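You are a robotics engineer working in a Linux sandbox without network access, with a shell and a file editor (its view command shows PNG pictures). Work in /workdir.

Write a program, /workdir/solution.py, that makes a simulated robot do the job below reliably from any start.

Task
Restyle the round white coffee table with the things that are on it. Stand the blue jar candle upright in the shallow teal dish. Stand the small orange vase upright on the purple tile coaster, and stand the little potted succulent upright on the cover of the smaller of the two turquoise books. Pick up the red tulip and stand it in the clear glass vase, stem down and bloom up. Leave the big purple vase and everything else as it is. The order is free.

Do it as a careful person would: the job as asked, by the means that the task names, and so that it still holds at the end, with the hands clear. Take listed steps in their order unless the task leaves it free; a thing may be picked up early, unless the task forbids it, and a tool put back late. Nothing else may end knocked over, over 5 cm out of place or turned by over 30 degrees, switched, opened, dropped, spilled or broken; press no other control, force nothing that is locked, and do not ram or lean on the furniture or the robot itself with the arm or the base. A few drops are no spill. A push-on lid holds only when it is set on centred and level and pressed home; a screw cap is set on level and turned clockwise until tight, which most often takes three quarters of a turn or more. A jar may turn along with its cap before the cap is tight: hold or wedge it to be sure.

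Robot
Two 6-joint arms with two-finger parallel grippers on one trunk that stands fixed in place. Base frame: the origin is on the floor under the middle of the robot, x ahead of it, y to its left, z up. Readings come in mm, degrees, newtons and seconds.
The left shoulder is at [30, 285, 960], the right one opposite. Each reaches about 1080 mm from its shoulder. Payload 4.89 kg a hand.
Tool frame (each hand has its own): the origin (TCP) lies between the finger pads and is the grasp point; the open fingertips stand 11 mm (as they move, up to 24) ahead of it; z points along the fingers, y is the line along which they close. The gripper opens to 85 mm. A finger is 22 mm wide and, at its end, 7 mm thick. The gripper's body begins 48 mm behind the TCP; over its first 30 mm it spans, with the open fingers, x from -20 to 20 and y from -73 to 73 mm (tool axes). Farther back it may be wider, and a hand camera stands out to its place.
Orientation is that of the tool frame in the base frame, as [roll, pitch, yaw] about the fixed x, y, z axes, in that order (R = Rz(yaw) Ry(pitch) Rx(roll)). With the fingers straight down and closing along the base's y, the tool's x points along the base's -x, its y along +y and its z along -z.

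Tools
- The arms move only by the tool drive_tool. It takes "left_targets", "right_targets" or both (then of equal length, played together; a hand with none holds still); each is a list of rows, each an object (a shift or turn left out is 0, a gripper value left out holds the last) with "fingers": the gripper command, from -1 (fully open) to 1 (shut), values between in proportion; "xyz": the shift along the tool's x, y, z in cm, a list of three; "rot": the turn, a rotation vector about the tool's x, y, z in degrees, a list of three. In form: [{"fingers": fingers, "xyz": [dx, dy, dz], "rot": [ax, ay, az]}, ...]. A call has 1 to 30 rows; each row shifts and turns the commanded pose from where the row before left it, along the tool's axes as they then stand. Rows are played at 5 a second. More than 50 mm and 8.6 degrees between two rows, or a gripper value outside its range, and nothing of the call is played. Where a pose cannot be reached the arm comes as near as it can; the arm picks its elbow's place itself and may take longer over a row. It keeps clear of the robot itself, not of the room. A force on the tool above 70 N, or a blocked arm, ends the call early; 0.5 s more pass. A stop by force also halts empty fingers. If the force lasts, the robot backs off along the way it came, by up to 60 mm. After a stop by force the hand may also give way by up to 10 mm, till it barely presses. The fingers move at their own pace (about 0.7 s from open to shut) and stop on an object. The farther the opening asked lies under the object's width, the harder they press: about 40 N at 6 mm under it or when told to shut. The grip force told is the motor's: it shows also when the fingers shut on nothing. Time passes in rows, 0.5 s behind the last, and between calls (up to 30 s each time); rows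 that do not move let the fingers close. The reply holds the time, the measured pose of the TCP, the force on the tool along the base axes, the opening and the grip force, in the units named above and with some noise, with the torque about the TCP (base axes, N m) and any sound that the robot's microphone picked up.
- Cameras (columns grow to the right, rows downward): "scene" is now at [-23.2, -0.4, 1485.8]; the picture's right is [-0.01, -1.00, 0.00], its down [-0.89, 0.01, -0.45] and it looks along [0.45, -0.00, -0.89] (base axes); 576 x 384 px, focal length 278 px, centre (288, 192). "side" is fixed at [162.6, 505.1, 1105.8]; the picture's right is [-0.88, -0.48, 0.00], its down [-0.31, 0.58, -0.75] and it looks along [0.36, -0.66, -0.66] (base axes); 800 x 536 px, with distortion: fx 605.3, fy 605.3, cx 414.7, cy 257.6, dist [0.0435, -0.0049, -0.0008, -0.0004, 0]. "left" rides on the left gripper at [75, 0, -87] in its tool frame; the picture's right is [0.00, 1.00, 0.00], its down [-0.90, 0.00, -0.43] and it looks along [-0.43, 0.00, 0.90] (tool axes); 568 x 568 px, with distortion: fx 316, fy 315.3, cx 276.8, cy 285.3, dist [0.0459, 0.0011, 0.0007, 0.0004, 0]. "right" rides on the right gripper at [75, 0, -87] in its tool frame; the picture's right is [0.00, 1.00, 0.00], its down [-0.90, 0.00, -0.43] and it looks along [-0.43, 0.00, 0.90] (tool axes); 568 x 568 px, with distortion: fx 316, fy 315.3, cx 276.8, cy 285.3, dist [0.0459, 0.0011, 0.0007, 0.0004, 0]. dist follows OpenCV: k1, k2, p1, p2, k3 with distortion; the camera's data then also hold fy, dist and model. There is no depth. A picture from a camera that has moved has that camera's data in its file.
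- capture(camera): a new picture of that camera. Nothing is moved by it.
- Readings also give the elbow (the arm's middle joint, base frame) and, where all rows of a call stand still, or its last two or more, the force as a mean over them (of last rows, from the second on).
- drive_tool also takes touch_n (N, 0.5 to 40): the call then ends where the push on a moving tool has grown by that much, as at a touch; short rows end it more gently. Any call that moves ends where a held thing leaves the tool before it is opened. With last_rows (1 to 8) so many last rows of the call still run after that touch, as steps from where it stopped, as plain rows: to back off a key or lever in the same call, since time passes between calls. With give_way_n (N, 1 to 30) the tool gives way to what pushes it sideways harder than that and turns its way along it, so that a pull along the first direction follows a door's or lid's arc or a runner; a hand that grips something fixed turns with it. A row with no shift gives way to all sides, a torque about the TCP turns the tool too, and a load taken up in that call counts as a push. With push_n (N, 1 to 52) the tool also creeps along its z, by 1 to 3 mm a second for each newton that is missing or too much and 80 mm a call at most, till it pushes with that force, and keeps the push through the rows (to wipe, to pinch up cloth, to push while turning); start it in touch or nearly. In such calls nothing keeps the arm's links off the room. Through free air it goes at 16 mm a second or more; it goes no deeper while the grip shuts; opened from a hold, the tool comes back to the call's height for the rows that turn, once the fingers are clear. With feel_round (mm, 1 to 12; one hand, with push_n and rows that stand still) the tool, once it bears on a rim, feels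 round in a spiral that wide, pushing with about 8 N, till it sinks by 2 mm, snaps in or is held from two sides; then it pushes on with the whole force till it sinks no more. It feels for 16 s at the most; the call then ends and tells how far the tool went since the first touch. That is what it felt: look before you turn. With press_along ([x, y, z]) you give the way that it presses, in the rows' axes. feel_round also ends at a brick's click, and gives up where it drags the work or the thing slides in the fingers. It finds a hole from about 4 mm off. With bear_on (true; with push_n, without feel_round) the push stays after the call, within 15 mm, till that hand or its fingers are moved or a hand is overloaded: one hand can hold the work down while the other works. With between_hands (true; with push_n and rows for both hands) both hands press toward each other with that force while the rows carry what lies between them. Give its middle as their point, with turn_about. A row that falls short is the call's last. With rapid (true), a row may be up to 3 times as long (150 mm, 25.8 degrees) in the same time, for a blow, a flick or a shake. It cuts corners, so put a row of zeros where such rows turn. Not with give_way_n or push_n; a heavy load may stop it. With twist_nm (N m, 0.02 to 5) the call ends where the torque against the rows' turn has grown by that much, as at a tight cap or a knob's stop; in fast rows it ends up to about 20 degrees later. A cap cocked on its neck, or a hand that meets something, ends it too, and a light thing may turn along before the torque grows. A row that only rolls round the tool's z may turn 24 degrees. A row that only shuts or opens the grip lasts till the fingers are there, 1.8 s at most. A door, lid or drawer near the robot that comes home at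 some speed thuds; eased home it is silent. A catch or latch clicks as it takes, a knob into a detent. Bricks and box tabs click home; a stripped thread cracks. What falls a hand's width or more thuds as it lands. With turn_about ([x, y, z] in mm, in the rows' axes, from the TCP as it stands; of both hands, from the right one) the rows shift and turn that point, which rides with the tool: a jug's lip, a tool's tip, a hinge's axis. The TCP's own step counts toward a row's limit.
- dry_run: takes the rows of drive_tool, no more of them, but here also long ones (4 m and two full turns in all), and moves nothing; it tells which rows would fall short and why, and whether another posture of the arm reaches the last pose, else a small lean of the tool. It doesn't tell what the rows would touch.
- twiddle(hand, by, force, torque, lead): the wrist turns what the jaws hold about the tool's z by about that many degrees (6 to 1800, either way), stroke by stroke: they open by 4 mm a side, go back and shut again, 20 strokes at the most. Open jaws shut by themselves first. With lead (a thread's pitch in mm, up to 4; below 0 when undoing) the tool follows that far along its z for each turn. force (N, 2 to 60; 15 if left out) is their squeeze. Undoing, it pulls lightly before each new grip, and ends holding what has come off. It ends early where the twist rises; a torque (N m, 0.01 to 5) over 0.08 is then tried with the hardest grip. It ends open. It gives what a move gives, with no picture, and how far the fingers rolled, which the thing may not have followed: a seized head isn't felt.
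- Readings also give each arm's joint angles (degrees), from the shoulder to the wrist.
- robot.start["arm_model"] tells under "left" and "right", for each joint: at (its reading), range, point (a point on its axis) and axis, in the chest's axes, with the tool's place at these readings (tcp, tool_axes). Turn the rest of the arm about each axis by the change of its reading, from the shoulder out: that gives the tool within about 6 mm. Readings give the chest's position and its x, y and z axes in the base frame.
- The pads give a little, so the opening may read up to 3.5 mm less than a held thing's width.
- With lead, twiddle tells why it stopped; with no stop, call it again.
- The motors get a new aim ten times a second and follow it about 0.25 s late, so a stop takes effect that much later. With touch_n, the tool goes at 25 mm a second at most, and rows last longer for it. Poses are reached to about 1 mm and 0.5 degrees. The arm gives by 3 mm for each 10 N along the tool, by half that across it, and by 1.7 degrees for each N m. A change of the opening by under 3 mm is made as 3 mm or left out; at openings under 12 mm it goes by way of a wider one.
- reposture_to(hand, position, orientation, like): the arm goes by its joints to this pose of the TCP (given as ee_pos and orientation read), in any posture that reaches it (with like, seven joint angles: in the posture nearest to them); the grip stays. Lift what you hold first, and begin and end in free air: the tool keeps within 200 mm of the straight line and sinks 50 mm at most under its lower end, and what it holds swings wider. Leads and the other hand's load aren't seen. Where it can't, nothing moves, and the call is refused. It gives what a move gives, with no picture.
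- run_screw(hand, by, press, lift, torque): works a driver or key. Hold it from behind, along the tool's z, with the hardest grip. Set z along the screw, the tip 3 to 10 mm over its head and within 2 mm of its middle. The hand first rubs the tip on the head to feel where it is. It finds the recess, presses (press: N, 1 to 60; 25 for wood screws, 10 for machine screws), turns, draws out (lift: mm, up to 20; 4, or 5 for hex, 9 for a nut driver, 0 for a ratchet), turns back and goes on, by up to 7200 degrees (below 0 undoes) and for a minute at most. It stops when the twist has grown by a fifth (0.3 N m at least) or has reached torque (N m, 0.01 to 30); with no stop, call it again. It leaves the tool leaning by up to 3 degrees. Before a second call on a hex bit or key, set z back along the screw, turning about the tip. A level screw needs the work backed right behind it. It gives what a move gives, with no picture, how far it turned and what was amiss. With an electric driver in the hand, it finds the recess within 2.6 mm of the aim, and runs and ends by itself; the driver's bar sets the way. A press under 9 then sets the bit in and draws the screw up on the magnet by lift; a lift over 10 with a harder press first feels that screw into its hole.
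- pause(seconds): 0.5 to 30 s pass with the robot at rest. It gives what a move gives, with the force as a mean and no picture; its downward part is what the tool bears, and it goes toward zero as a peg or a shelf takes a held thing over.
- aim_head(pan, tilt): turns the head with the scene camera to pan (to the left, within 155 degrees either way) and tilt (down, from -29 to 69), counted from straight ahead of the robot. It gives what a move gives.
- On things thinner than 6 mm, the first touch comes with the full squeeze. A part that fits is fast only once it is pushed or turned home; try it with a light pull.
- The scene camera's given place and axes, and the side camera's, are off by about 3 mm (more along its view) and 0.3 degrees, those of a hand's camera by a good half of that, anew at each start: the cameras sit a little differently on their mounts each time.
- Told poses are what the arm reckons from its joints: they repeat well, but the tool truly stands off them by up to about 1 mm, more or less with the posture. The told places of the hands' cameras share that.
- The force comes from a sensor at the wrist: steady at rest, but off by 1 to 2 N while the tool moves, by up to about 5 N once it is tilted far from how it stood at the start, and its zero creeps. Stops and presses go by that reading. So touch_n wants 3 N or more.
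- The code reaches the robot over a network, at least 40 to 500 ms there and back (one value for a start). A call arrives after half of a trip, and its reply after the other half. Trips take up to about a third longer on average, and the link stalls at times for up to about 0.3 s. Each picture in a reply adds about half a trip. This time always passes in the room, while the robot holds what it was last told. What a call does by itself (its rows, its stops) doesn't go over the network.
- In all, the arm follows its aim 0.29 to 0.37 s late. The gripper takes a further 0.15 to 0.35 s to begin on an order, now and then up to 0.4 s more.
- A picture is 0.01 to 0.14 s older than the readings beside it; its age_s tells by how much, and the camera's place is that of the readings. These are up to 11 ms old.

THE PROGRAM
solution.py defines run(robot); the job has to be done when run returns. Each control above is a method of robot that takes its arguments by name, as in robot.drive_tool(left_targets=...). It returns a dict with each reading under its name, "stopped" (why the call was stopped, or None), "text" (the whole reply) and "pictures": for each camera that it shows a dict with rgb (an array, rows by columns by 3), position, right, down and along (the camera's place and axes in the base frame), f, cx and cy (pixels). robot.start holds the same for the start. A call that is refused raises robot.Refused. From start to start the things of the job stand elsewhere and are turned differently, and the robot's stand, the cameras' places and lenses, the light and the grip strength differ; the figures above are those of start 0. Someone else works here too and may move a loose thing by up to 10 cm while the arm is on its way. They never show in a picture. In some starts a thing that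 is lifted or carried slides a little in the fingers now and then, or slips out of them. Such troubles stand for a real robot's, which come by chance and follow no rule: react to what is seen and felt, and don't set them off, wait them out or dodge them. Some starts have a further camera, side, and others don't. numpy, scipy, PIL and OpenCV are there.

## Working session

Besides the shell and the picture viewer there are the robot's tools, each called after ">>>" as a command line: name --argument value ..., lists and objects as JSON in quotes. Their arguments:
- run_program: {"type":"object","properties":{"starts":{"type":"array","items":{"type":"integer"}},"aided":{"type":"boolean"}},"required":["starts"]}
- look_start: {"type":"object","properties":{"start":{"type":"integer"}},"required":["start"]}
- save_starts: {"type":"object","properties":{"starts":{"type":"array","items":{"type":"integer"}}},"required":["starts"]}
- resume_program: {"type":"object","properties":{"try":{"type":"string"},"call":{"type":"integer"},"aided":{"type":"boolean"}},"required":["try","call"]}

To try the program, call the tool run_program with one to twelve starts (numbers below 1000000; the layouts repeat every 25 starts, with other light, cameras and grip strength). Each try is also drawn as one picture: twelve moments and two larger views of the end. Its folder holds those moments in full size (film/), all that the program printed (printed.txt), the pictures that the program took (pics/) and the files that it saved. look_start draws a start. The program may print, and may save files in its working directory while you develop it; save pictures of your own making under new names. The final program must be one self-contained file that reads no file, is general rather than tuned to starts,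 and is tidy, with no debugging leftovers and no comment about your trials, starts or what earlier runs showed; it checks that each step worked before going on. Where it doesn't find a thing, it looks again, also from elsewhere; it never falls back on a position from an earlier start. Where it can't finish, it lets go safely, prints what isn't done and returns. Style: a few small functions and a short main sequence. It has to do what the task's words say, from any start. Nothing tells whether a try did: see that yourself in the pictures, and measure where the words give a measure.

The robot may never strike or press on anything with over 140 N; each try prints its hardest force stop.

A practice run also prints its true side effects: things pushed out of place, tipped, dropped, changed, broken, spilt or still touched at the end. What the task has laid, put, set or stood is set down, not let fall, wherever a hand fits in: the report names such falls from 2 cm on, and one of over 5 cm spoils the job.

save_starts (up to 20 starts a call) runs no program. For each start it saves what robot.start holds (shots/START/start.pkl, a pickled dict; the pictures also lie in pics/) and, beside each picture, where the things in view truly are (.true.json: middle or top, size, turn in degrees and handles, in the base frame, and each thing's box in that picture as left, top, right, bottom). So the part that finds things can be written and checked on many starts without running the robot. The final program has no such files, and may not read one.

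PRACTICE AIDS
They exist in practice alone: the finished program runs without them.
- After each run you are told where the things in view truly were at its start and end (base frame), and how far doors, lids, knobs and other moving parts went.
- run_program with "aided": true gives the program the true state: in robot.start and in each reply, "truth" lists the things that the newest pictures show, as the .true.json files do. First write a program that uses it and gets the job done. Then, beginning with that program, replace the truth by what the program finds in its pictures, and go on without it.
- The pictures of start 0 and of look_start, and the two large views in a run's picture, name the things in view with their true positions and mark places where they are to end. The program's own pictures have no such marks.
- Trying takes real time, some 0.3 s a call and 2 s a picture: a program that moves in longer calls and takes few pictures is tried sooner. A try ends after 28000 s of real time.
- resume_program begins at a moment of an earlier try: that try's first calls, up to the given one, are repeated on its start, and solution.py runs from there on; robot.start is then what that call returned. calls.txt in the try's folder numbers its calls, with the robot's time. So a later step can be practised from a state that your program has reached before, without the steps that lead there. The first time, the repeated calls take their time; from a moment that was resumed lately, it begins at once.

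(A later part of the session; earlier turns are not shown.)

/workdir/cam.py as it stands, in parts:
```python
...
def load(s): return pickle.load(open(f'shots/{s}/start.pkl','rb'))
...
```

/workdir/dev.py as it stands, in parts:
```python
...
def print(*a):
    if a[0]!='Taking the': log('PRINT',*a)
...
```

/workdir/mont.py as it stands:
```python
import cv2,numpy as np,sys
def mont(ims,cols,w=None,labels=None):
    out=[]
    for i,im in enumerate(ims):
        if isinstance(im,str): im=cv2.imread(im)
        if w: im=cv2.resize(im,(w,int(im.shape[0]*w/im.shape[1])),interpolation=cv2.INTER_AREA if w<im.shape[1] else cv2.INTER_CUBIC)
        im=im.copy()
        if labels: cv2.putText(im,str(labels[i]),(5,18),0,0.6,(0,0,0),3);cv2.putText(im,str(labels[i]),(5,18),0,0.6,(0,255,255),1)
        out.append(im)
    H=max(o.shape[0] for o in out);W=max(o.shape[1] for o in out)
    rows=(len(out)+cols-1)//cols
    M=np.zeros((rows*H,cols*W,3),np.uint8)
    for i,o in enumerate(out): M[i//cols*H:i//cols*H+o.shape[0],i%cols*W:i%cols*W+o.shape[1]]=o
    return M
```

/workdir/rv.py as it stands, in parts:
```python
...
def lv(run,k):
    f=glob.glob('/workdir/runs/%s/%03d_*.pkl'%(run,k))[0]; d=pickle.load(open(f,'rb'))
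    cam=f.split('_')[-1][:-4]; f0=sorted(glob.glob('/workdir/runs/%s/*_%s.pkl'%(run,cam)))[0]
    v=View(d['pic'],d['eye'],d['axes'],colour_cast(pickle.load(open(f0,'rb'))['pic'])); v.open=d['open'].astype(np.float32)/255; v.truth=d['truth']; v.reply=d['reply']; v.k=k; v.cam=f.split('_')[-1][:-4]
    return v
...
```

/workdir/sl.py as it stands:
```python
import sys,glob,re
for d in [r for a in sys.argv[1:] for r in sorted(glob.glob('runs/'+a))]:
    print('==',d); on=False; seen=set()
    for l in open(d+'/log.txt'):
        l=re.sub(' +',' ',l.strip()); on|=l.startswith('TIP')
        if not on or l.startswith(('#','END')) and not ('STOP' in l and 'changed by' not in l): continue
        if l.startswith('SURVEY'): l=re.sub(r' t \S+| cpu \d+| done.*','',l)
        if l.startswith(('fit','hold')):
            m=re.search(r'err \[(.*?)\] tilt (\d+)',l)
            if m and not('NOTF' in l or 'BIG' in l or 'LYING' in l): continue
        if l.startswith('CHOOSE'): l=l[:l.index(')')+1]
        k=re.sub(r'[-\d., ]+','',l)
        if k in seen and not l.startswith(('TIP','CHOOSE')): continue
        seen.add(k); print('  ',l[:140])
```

```bash
cd /workdir; python3 sl.py '022_start56' '022_start66' '022_start70' '022_start62' | cut -c1-150; grep -n 'PRINT\|SURVEY' runs/022_start56/log.txt | cut -c1-140 | head -30
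```

```text
== runs/022_start56
   TIP orange vase 0.62 [584.3 216.9 528.6 7. 45.2]
   PRINT Trouble: staged slip
   fit orange vase [11, 12, 13] [ 505.2 203.8 459. -109.4 0. 81.5] 0.59 err [ 1.2 -0.2 5. ] tilt 111 LYING
   SURVEY pic 13 missing []
   CHOOSE orange vase coaster right (8, 45, 2, 46)
   #31 77.90 r [436.1 193.1 563.3 168.6 -61.3] F [1.8, 0.2, 0.1] w 85.10 STOP the right arm fell short
   PRINT Trouble: the right arm fell short
   CHOOSE orange vase coaster right (-20.0, -60, 0, 44)
   CHOOSE candle dish left (4, 15, 0, 55)
   CHOOSE candle dish left (4, 15, 0, 55)
   CHOOSE candle dish left (0, -15, 0, 55)
   CHOOSE succulent book right (8, 45, 0, 55)
   CHOOSE succulent book right (8, 45, 0, 55)
   CHOOSE succulent book right (8, 45, 0, 55)
   CHOOSE orange vase coaster left (-25.0, -75, 0, 43)
   CHOOSE orange vase coaster right (-20.0, -60, 0, 44)
   CHOOSE orange vase coaster right (-20.0, -60, 0, 44)
   CHOOSE candle dish right (4, 30, 0, 56)
   CHOOSE candle dish right (0, -15, 0, 55)
   CHOOSE candle dish left (0, -15, 0, 55)
   CHOOSE succulent book right (5, 53, 0, 53)
   CHOOSE succulent book right (8, 45, 0, 55)
   CHOOSE succulent book right (8, 45, 0, 55)
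   PRINT Not done: orange vase, candle, succulent
== runs/022_start66
   TIP orange vase 0.80 [724.8 220.1 517.9 -56.3 45.3]
   PRINT Trouble: staged slip
   fit orange vase [11, 12, 13] [748.1 154.4 444.9 -91.7 0. 206. ] 0.61 err [1.1 4.4 1.9] tilt 87 LYING
   SURVEY pic 13 missing []
   PRINT Trouble: there is no room to take it or to set it down
   CHOOSE candle dish left (4, 30, 0, 56)
   CHOOSE succulent table right (6, -45, 0, 55)
   TIP succulent 0.85 [664.9 -61. 513.6 119.6 -44.8]
   fit succulent [41, 42, 43] [ 826. -149.2 454.5 0. 0. 0. ] 0.28 err [171. -83.2 0.5] tilt 0 BIG
   CHOOSE orange vase coaster left (-25.0, -75, 0, 43)
   fit coaster [63, 64, 65] [687.3 246.7 408. 0. 0. 0. ] 0.01 err [ 5.3 -3.3 0. ] tilt 0 NOTFOUND
   PRINT Trouble: the coaster is not to be seen
   CHOOSE orange vase coaster left (-25.0, -75, 0, 43)
   CHOOSE orange vase coaster left (-25.0, -75, 0, 43)
   CHOOSE candle dish left (4, 30, 0, 56)
   TIP candle 0.56 [713.9 30.2 552.5 -29.7 30.4]
   fit candle [120, 121, 122] [727.7 -46.8 426.8 -51.5 0. 136.9] 0.50 err [ -9.3 -3.8 -11.2] tilt 89 BIG LYING
   CHOOSE succulent book left (5, 35, 0, 57)
   CHOOSE succulent book left (5, 35, 0, 57)
   PRINT Not done: orange vase, candle
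== runs/022_start70
   TIP orange vase 0.59 [663. 115.4 522.4 7.3 45.2]
   PRINT Trouble: staged slip
   fit orange vase [11, 12, 13] [662.3 54.7 447.2 -63.9 0. 181.7] 0.61 err [1.3 0.7 0.2] tilt 63 LYING
   SURVEY pic 13 missing []
   CHOOSE orange vase coaster left (6, 35, 3, 47)
   CHOOSE candle dish right (4, 30, 0, 56)
   TIP candle 0.86 [571.5 -69.9 546.4 -57.6 29.9]
   fit candle [43, 44, 45] [869.4 50.8 481.7 -61.7 0. 39.6] 0.41 err [300.4 58.8 34.7] tilt 84 BIG LYING
   CHOOSE candle dish left (4, 15, 0, 55)
   CHOOSE candle dish right (4, 30, 0, 56)
   CHOOSE candle dish left (0, -30, 0, 56)
   fit candle [58, 59, 60] [806.6 90.5 492.7 -72.9 0. 2.1] 0.10 err [237.6 98.5 45.7] tilt 84 BIG NOTFOUND LYING
   fit candle [61, 62, 63] [569.5 -8.7 447.6 -84.1 0. 10.4] 0.48 err [ 0.5 -0.7 0.6] tilt 84 LYING
   PRINT Trouble: the jaws could not be brought round it
   fit coaster [64, 65, 66] [616.7 145.9 408. 0. 0. 0. ] 0.30 err [ 7.7 -6.1 0. ] tilt 0 BIG
   CHOOSE candle dish right (-15, 45, 0, 61)
   CHOOSE succulent book right (8, 45, 0, 55)
   TIP succulent 0.59 [ 695.1 -173.5 656.1 -2.6 45.5]
   CHOOSE succulent book right (8, 45, 0, 55)
   PRINT All four things stand in their places.
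== runs/022_start62
   TIP orange vase 0.68 [609.7 210.9 523. -53. 45.4]
   PRINT Trouble: staged slip
   SURVEY pic 13 missing []
   CHOOSE orange vase coaster left (6, 35, 3, 47)
   CHOOSE candle dish left (4, 30, 0, 56)
   TIP candle 0.73 [542.2 20.7 539.1 -70.7 30.1]
   fit candle [37, 38, 39] [577.3 -53.8 439.8 -88.8 0. 199.8] 0.56 err [ 2.3 -3.8 0.8] tilt 89 LYING
   CHOOSE candle table left (-30.0, 90, 0, 58)
   CHOOSE candle dish left (-15, 45, 0, 61)
   CHOOSE succulent book right (8, 45, 0, 55)
   #174 373.90 r [ 673.3 -301. 577.9 67.2 44.9] F [1.0, 1.0, 0.7] w 19.60 STOP stopped in row 4 (right hand): the held thing left the tool; the
   PRINT Trouble: it slipped out of the jaws
   CHOOSE succulent book right (8, 45, 0, 55)
   CHOOSE succulent book right (8, 45, 0, 55)
   PRINT All four things stand in their places.
3:SURVEY t 5.10 pic 3 cpu 14 missing [] done ['tulip'] 
19:PRINT Trouble: staged slip
26:SURVEY t 58.30 pic 13 cpu 13 missing [] done ['tulip'] 
29:PRINT Trouble: the right arm fell short
31:PRINT Trouble: the right arm fell short
34:PRINT Trouble: the right arm fell short
35:SURVEY t 98.40 pic 16 cpu 13 missing [] done ['tulip'] 
38:PRINT Trouble: the right arm fell short
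40:PRINT Trouble: the right arm fell short
43:PRINT Trouble: the right arm fell short
44:SURVEY t 123.80 pic 19 cpu 13 missing [] done ['tulip'] 
47:PRINT Trouble: the right arm fell short
49:PRINT Trouble: the right arm fell short
52:PRINT Trouble: the right arm fell short
53:SURVEY t 141.00 pic 22 cpu 13 missing [] done ['tulip'] 
56:PRINT Trouble: the right arm fell short
58:PRINT Trouble: the right arm fell short
61:PRINT Trouble: the right arm fell short
62:SURVEY t 157.70 pic 25 cpu 12 missing [] done ['tulip'] 
65:PRINT Trouble: the right arm fell short
67:PRINT Trouble: the right arm fell short
70:PRINT Trouble: the right arm fell short
71:SURVEY t 174.10 pic 28 cpu 12 missing [] done ['tulip'] 
74:PRINT Trouble: the right arm fell short
76:PRINT Trouble: the right arm fell short
79:PRINT Trouble: the right arm fell short
80:SURVEY t 194.20 pic 31 cpu 12 missing [] done ['tulip'] 
83:PRINT Trouble: the right arm fell short
85:PRINT Trouble: the right arm fell short
88:PRINT Trouble: the right arm fell short
```

View /workdir/runs/022_start56/film.png

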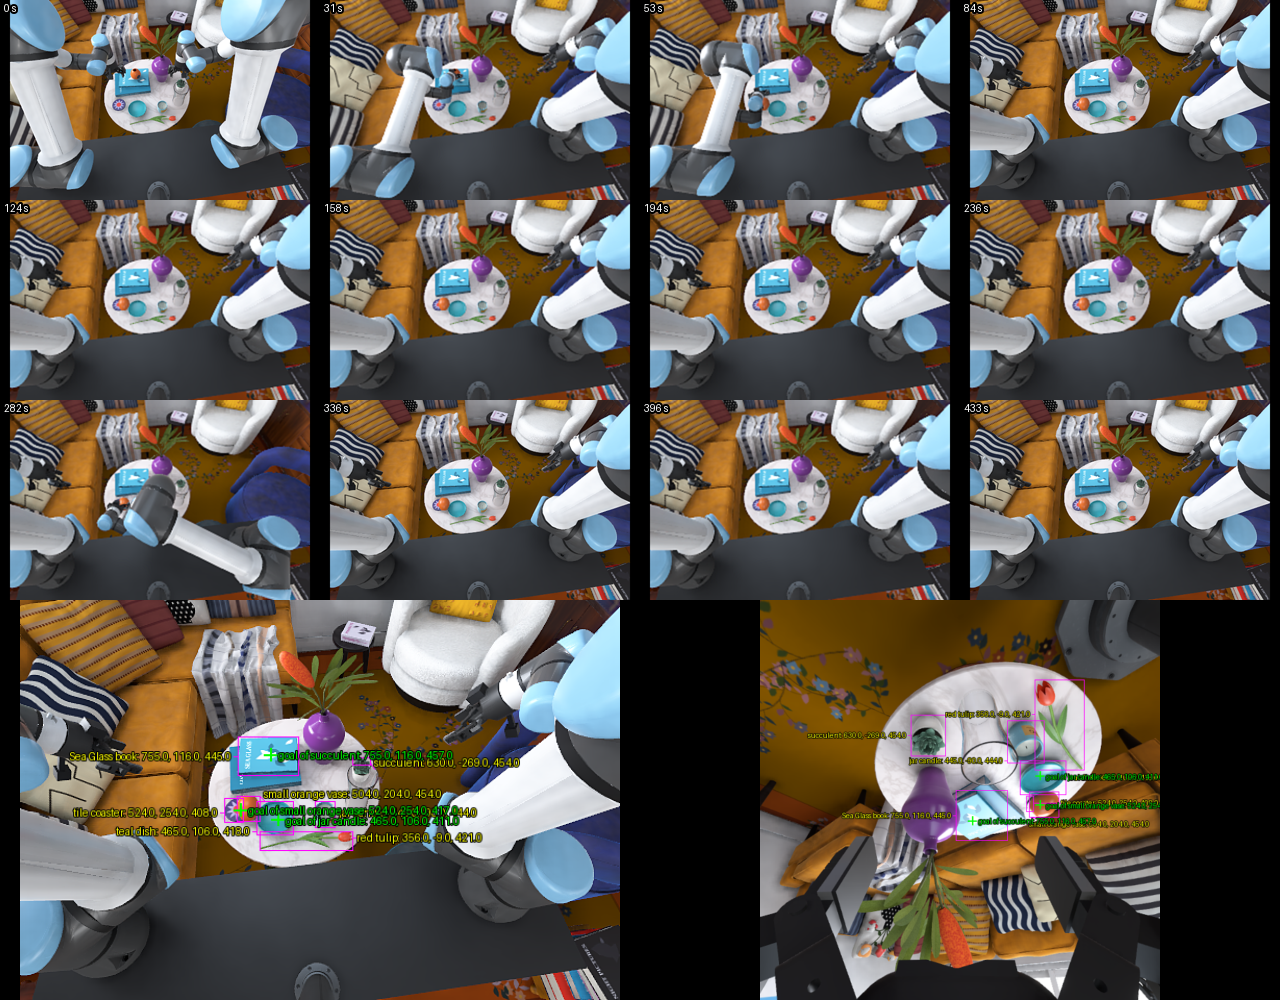

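```bash
cd /workdir && sed -n 26,60p runs/022_start56/log.txt | cut -c1-150; python3 - <<'E'
from rv import *
for k in (3,13,16,19):
    r=lv('022_start56',k).reply; print(k,r['right_joint angles'],r['right_ee_pos'],r['right_orientation'],r['right_elbow']); 
print(r['text'][:900])
st=pickle.load(open('shots/0/start.pkl','rb')); print([j['range'] for j in st['arm_model']['right']['joints']] if 'joints' in st['arm_model']['right'] else st['arm_model']['right'])
E
grep -n 'drive' runs/022_start56/calls.txt | sed -n 20,32p | cut -c1-220
```

```text
SURVEY t 58.30 pic 13 cpu 13 missing [] done ['tulip'] 
CHOOSE orange vase coaster right (8, 45, 2, 46) [0. 0. 0.] [506.5 203.6 461.6 171.5 -64.4] [526.9 247.1 460.   10.   45. ]
  #31 77.90 r [436.1 193.1 563.3 168.6 -61.3] F [1.8, 0.2, 0.1] w 85.10 STOP the right arm fell short
PRINT Trouble: the right arm fell short
  #32 83.90 r [ 449.1 -425.3  898.9   52.    25.6] F [0.2, 1.2, -0.4] w 85.10 STOP the right arm fell short
PRINT Trouble: the right arm fell short
    fit orange vase [14, 15, 16] [ 505.3  204.8  459.7 -112.4    0.    82.4] 0.62 err [1.3 0.8 5.7] tilt 111  LYING
  #36 98.40 r [ 449.3 -424.4  898.7   52.3   25.2] F [0.2, 0.7, 0.0] w 85.10 STOP the right arm fell short
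PRINT Trouble: the right arm fell short
SURVEY t 98.40 pic 16 cpu 13 missing [] done ['tulip'] 
CHOOSE orange vase coaster right (-20.0, -60, 0, 44) [0. 0. 0.] [508.9 204.4 461.2  -7.6  52.4] [527.5 248.3 458.  170.  -60. ]
  #37 103.80 r [449.8 191.  578.3 -10.4  49.1] F [2.0, 0.6, -0.2] w 85.10 STOP the right arm fell short
PRINT Trouble: the right arm fell short
  #38 109.20 r [ 449.  -423.9  898.3   52.2   25.7] F [0.3, 1.3, -0.4] w 85.10 STOP the right arm fell short
PRINT Trouble: the right arm fell short
    fit orange vase [17, 18, 19] [ 504.8  205.9  461.2 -113.1    0.    80.5] 0.63 err [0.8 1.9 7.2] tilt 111  LYING
  #42 123.80 r [ 449.3 -424.8  898.9   52.1   25.4] F [-0.1, 0.7, 0.0] w 85.10 STOP the right arm fell short
PRINT Trouble: the right arm fell short
SURVEY t 123.80 pic 19 cpu 13 missing [] done ['tulip'] 
CHOOSE candle dish left (4, 15, 0, 55) [0. 0. 0.] [446.3 -87.1 457.    0.   15. ] [466.3 110.  463.   30.   15. ]
  #43 125.00 r [ 449.4 -424.4  899.    52.4   25.1] F [0.1, 0.4, 0.4] w 85.10 STOP the right arm fell short
PRINT Trouble: the right arm fell short
  #44 126.20 r [ 449.4 -424.5  899.    52.1   25.1] F [0.2, 0.3, 0.0] w 85.10 STOP the right arm fell short
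PRINT Trouble: the right arm fell short
    fit orange vase [20, 21, 22] [ 504.8  204.   457.8 -108.3    0.    79.9] 0.60 err [0.8 0.  3.8] tilt 111  LYING
  #48 141.00 r [ 449.2 -424.6  899.    52.2   25.3] F [0.2, 0.9, 0.0] w 85.10 STOP the right arm fell short
PRINT Trouble: the right arm fell short
SURVEY t 141.00 pic 22 cpu 13 missing [] done ['tulip'] 
CHOOSE candle dish left (4, 15, 0, 55) [0. 0. 0.] [447.4 -91.3 457.  -10.   15. ] [465.7 102.3 463.   20.   15. ]
  #49 142.20 r [ 449.3 -424.6  899.1   52.4   25.4] F [0.0, 1.0, -0.2] w 85.10 STOP the right arm fell short
PRINT Trouble: the right arm fell short
  #50 143.30 r [ 449.3 -424.6  898.7   52.3   25.4] F [0.1, 0.9, 0.0] w 85.10 STOP the right arm fell short
PRINT Trouble: the right arm fell short
    fit orange vase [23, 24, 25] [ 504.7  204.3  458.3 -109.3    0.    79.7] 0.59 err [0.7 0.3 4.3] tilt 111  LYING
  #54 157.70 r [ 449.1 -424.5  899.    52.3   25.4] F [0.3, 0.4, 0.2] w 85.10 STOP the right arm fell short
3 [-36.0, -12.1, 0.0, 143.7, 131.4, 62.6, -90.9] [449.7, -399.8, 900.0] [-179.8, 27.4, -125.1] [-8.0, -362.0, 1376.0]
13 [-35.9, -12.1, 0.0, 143.6, 131.3, 62.8, -90.7] [449.7, -399.8, 900.0] [-179.9, 27.2, -125.2] [-8.0, -362.0, 1376.0]
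16 [-38.6, -10.5, 0.0, 141.2, 127.5, 64.4, -90.8] [449.1, -425.3, 898.9] [176.9, 25.6, -129.3] [4.1, -366.2, 1378.0]
19 [-38.5, -10.5, 0.0, 141.4, 127.9, 64.3, -90.7] [449.0, -423.9, 898.3] [177.0, 25.7, -129.1] [2.8, -366.0, 1377.9]
time: 109.2
left_ee_pos: [450.1, 399.9, 899.7]
left_orientation: [179.9, 27.0, 124.9]
left_wrist_force: [-0.2, 0.6, -1.7]
left_wrist_torque: [-0.13, -0.09, 0.03]
left_gripper_width: 85.1
left_grasp_force: 0.1
left_joint angles: [-35.7, -11.8, 0.0, 143.4, 131.3, 63.0, -90.8]
left_elbow: [-6.0, 364.1, 1376.0]
right_ee_pos: [449.0, -423.9, 898.3]
right_orientation: [177.0, 25.7, -129.1]
right_wrist_force: [0.3, 1.3, -0.4]
right_wrist_torque: [-0.19, 0.03, -0.02]
right_gripper_width: 85.1
right_grasp_force: 0.2
right_joint angles: [-38.5, -10.5, 0.0, 141.4, 127.9, 64.3, -90.7]
right_elbow: [2.8, -366.0, 1377.9]
right joints allow a turn about the tool's z of: [260.0, -80.0]
chest position: [-0.0, -0.0, 960.0]
chest axes: [[1.0, -0.0001, 0.0], [0.0001, 1.0, 0.0], [0.0, 0.0, 1.0]]
head pan, tilt: [-6.8, 62.6]
{'at': [3.12, 20.75, 0.0, 129.81, 150.53, 90.02, 3.13], 'range': [[-170.0, 170.0], [-95.0, 112.0], [0.0, 0.0], [2.0, 164.0], [-66.0, 273.0], [-170.0, 170.0], [-175.0, 175.0]], 'point': [[60.0, -420.0, 0.0], [52.5, -282.2, 0.0], [52.5, -282.2, 0.0], [210.0, -404.8, 397.4], [402.4, -394.3, 56.0], [395.4, -267.5, 56.0], [495.2, -262.1, -44.0]], 'axis': [[0.0, 0.0, 1.0], [-0.0545, 0.9985, 0.0], [0.0, 0.0, 0.0], [-0.0545, 0.9985, 0.0], [0.0545, -0.9985, 0.0], [-0.9985, -0.0545, 0.0005], [-0.0005, -0.0003, -1.0]], 'slides': [False, False, False, False, False, False, False], 'tcp': [495.2, -262.1, -186.0], 'tool_axes': [[-1.0, 0.0001, 0.0005], [0.0001, 1.0, -0.0003], [-0.0005, -0.0003, -1.0]]}
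37:37 103.8 s drive_tool
38:38 109.2 s drive_tool
42:42 123.8 s drive_tool
43:43 125.0 s drive_tool
44:44 126.2 s drive_tool
48:48 141.0 s drive_tool
49:49 142.2 s drive_tool
50:50 143.3 s drive_tool
54:54 157.7 s drive_tool
55:55 159.0 s drive_tool
56:56 160.2 s drive_tool
60:60 174.1 s drive_tool
61:61 177.2 s drive_tool
```

```bash
cd /workdir && cat > solution.py <<'E'
def run(robot):
    t=robot.start['text']; print('\n'.join(l for l in t.split('\n') if not l.startswith(('left_','chest','head'))), robot.start['stopped'], [k for k in robot.start if not k.startswith(('left_','right_'))])
    r=robot.drive_tool(right_targets=[{'xyz':[0,0,-3]}]*2); print('\n'.join(l for l in r['text'].split('\n') if not l.startswith(('left_','chest','head','right_w','right_g'))))
E
```

```text
(no output)
```

>>> resume_program --try "022_start56" --call 31

```text
start 56: the program ran to its end; ended at 79 s after 1 calls; force stops 0; side effects: vase orange tipped; vase orange was dropped, not set down; small orange vase was let fall 7 cm into its place; picture: runs/023_start56/film.png
truly, at the start (base frame, mm): jar candle middle [445.0, -90.0, 444.0], turned -89.0 degrees; teal dish middle [465.0, 106.0, 418.0], turned -90.0 degrees; small orange vase middle [750.0, 96.0, 502.0], turned -90.0 degrees; tile coaster middle [524.0, 254.0, 408.0], turned -78.0 degrees; succulent middle [630.0, -269.0, 454.0], turned -90.0 degrees; Sea Glass book middle [755.0, 116.0, 445.0], turned -94.0 degrees; red tulip middle [356.0, -9.0, 421.0], turned -90.0 degrees; glass vase top [500.0, -229.0, 414.0], turned -90.0 degrees; glass vase middle [500.0, -229.0, 512.0], turned -90.0 degrees; flowering branch middle [753.0, -103.0, 676.0], turned -90.0 degrees; purple vase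 middle [750.0, -125.0, 540.0], turned -90.0 degrees; Coastal Houses book middle [720.0, 136.0, 419.0], turned -88.0 degrees
truly, at the end (base frame, mm): jar candle middle [445.0, -90.0, 444.0], turned -89.0 degrees; teal dish middle [465.0, 106.0, 418.0], turned -90.0 degrees; small orange vase middle [504.0, 204.0, 454.0], turned -102.0 degrees; tile coaster middle [524.0, 254.0, 408.0], turned -78.0 degrees; succulent middle [630.0, -269.0, 454.0], turned -90.0 degrees; Sea Glass book middle [755.0, 116.0, 445.0], turned -94.0 degrees; red tulip middle [356.0, -9.0, 421.0], turned -90.0 degrees; Coastal Houses book middle [720.0, 136.0, 419.0], turned -88.0 degrees; coffee table middle [630.0, 15.0, 205.0], turned -90.0 degrees; glass vase middle [500.0, -229.0, 512.0], turned -90.0 degrees; purple vase middle [750.0, -125.0, 540.0], turned -90.0 degrees
time: 77.9
right_ee_pos: [436.2, 193.0, 563.0]
right_orientation: [179.4, -61.3, -10.9]
right_wrist_force: [1.8, 0.2, 0.1]
right_wrist_torque: [-0.02, 0.13, -0.03]
right_gripper_width: 85.1
right_grasp_force: 0.0
right_joint angles: [64.2, 84.4, 0.0, 73.2, 181.8, 148.2, -118.1]
right_elbow: [237.9, -35.9, 1001.2]
right hand out of reach, approached as far as the arm can: row 22 (row 22: the arm would meet the robot's body; short by 26.0 mm and 4.0 degrees)
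right joints allow a turn about the tool's z of: [0.0, 0.0] None ['stopped', 'text', 'time', 'right hand out of reach, approached as far as the arm can', "right joints allow a turn about the tool's z of", 'chest position', 'chest axes', 'head pan, tilt', 'pictures', 'arm_model']
time: 78.9
right_ee_pos: [436.5, 193.0, 563.2]
right_orientation: [179.5, -61.2, -10.9]
right_joint angles: [64.2, 84.5, 0.0, 73.2, 182.0, 148.1, -118.3]
right_elbow: [237.9, -35.9, 1001.2]
right hand out of reach, approached as far as the arm can: row 1 (row 1: the arm would meet the robot's body; short by 30.0 mm and 0.0 degrees)
right joints allow a turn about the tool's z of: [0.0, 0.0]
```

```bash
cd /workdir; awk '/CHOOSE candle dish right \(-15/,/CHOOSE succ/' runs/022_start70/log.txt | cut -c1-170; awk '/^TIP candle/,/SURVEY/' runs/022_start70/log.txt | cut -c1-170
```

```text
CHOOSE candle dish right (-15, 45, 0, 61) [0. 0. 0.] [566.9   9.4 451.2  99.  -38.8] [562.6 -18.7 469.  -60.   45. ]
  #128 278.70 r [555.8  64.1 578.4  99.  -39. ] F [0.2, 1.3, 0.1] w 85.30 
  #129 jaws 85 -> 85.30 0.00 [0.4, 1.2, 0.0]
    fit candle [67, 68, 69] [569.5  -9.1 446.8 -85.    0.    9.6] 0.54 err [ 0.5 -1.1 -0.2] tilt 84  LYING
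  #133 285.70 r [557.   65.8 517.7  99.6 -40.1] F [-0.5, 1.1, 1.2] w 85.30 
    fit candle [70, 71, 72] [569.7  -9.3 446.4 -84.9   0.    9.8] 0.52 err [ 0.7 -1.3 -0.6] tilt 84  LYING
  #137 290.90 r [561.3  36.9 483.2 100.1 -39.6] F [0.0, 1.6, 1.4] w 85.30 
    fit candle [73, 74, 75] [569.5  -9.  446.5 -84.6   0.    9.6] 0.56 err [ 0.5 -1.  -0.5] tilt 84  LYING
  #141 296.60 r [566.8   9.3 447.9  99.6 -39.6] F [-0.4, 1.4, 1.3] w 85.30 
  #143 jaws 0 -> 73.60 23.90 [-0.5, 1.5, 1.1]
  #144 301.30 r [566.4   9.4 488.1  99.2 -39.8] F [-0.2, 1.5, -3.4] w 73.60 
    hold candle [77, 78, 79] slid 0.00 [569.4  -8.9 486.8 -84.8   0.2   9.2] 0.39 err [ 0.4 -0.9 -0.2] tilt 85
  #148 310.60 r [563.6 -18.3 529.6 -59.9  45.2] F [-0.4, 2.4, -2.4] w 73.60 
    hold candle [80, 81, 82] slid 1.49 [ 564.1  -19.1  510.2    0.2    0.1 -149.9] 0.39 err [ 1.1 -1.1 -0.8] tilt 0
    fit dish [80, 81, 82] [562.2 -17.  417.5   0.    0.    0. ] 0.68 err [ 0.2  1.  -0.5] tilt 0  
  #152 313.80 r [561.4 -16.8 529.4 -59.8  44.8] F [-1.1, 2.1, -2.7] w 73.60 
  #153 316.90 r [561.8 -16.1 481.9 -60.3  44.8] F [-0.1, 1.8, -2.7] w 73.60 
  #154 320.00 r [561.7 -16.2 469.1 -60.3  45.1] F [-0.7, 1.7, -2.5] w 73.60 STOP stopped in row 11 (right hand): the force on the tool changed by as much as
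    hold candle [83, 84, 85] slid 0.00 [ 562.4  -17.   449.8    0.1   -0.1 -150.3] 0.16 err [ 1.4 -1.  -1.2] tilt 0
    fit dish [83, 84, 85] [562.7 -17.8 417.5   0.    0.    0. ] 0.49 err [ 0.7  0.2 -0.5] tilt 0  
  #159 jaws 85 -> 85.30 0.10 [-0.2, 0.9, 0.8]
  #160 328.10 r [546.5  13.3 500.6 -60.3  45.1] F [0.5, 2.1, 0.7] w 85.30 
  #161 329.70 r [530.5  40.6 532.3 -60.3  45.2] F [0.0, 1.4, 0.8] w 85.30 
  #162 331.50 r [530.2  39.4 592.5 -60.3  45.1] F [-0.5, 1.3, 0.7] w 85.30 
  #163 335.90 r [ 452.5 -399.6  899.9   55.    27.1] F [-1.2, -0.9, -1.1] w 85.30 
SURVEY t 335.90 pic 88 cpu 10 missing [] done ['orange vase', 'candle', 'tulip'] 
CHOOSE succulent book right (8, 45, 0, 55) [0. 0. 0.] [ 731.2 -395.6  457.    70.    45. ] [856.2 -11.6 509.  -20.   45. ]
TIP candle 0.86 [571.5 -69.9 546.4 -57.6  29.9]
  #85 jaws 85 -> 85.30 0.00 [-0.4, 0.3, -0.4]
PRINT Trouble: staged slip
  #87 jaws 85 -> 85.30 0.10 [-0.2, 0.2, -0.3]
  #88 187.60 r [559.7 -51.4 585.4 -57.6  29.5] F [-0.1, 0.6, -0.1] w 85.30 
  #89 189.20 r [546.8 -31.8 624.2 -57.5  30.2] F [-0.4, 0.9, -0.6] w 85.30 
  #90 191.00 r [547.9 -32.2 684.4 -57.4  29.8] F [0.1, 1.0, 0.1] w 85.30 
  #91 195.30 r [ 448.5 -398.8  900.9   54.7   27.4] F [-0.5, 0.0, -0.6] w 85.30 
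    fit candle [43, 44, 45] [869.4  50.8 481.7 -61.7   0.   39.6] 0.41 err [300.4  58.8  34.7] tilt 84 BIG  LYING
SURVEY t 195.30 pic 45 cpu 10 missing [] done ['orange vase', 'tulip'] 
```

```bash
cd /workdir && ls && cat build.sh && wc -l src/*
```

```text
__pycache__
a.py
build.sh
cam.py
carve.py
ce.py
crops.py
cstat.py
dev.py
e1.py
e2.py
e3.py
e4.py
e5.py
ed.py
fing.py
hm.py
ih.py
ih2.py
lib0.py
logf.py
ly.py
mont.py
mv.py
old_bot.py
others.py
pics
pp.sh
prof.py
rg.py
runs
rv.py
shots
sl.py
slip.py
sm.py
solution.py
src
start0
sv.py
t1.py
t2.py
t3.py
t4.py
t5.py
t6.py
t7.py
t8.py
t9.py
tab.py
tip.py
tu.py
up.py
v
v1.py
v2.py
v3.py
vt.py
vt2.py
vt3.py
vt4.py
vt5.py
vt6.py
vt7.py
vt8.py
vt9.py
wb.py
#!/bin/bash
cd /workdir; cat src/10_head.py src/20_plan.py src/40_vision.py src/42_bot.py src/45_scene.py src/50_task.py > solution.py
for f in "$@"; do cat $f.py >> solution.py; done
python3 -m py_compile solution.py
   36 src/10_head.py
  128 src/20_plan.py
  272 src/40_vision.py
   92 src/42_bot.py
  163 src/45_scene.py
  353 src/50_task.py
 1044 total
```

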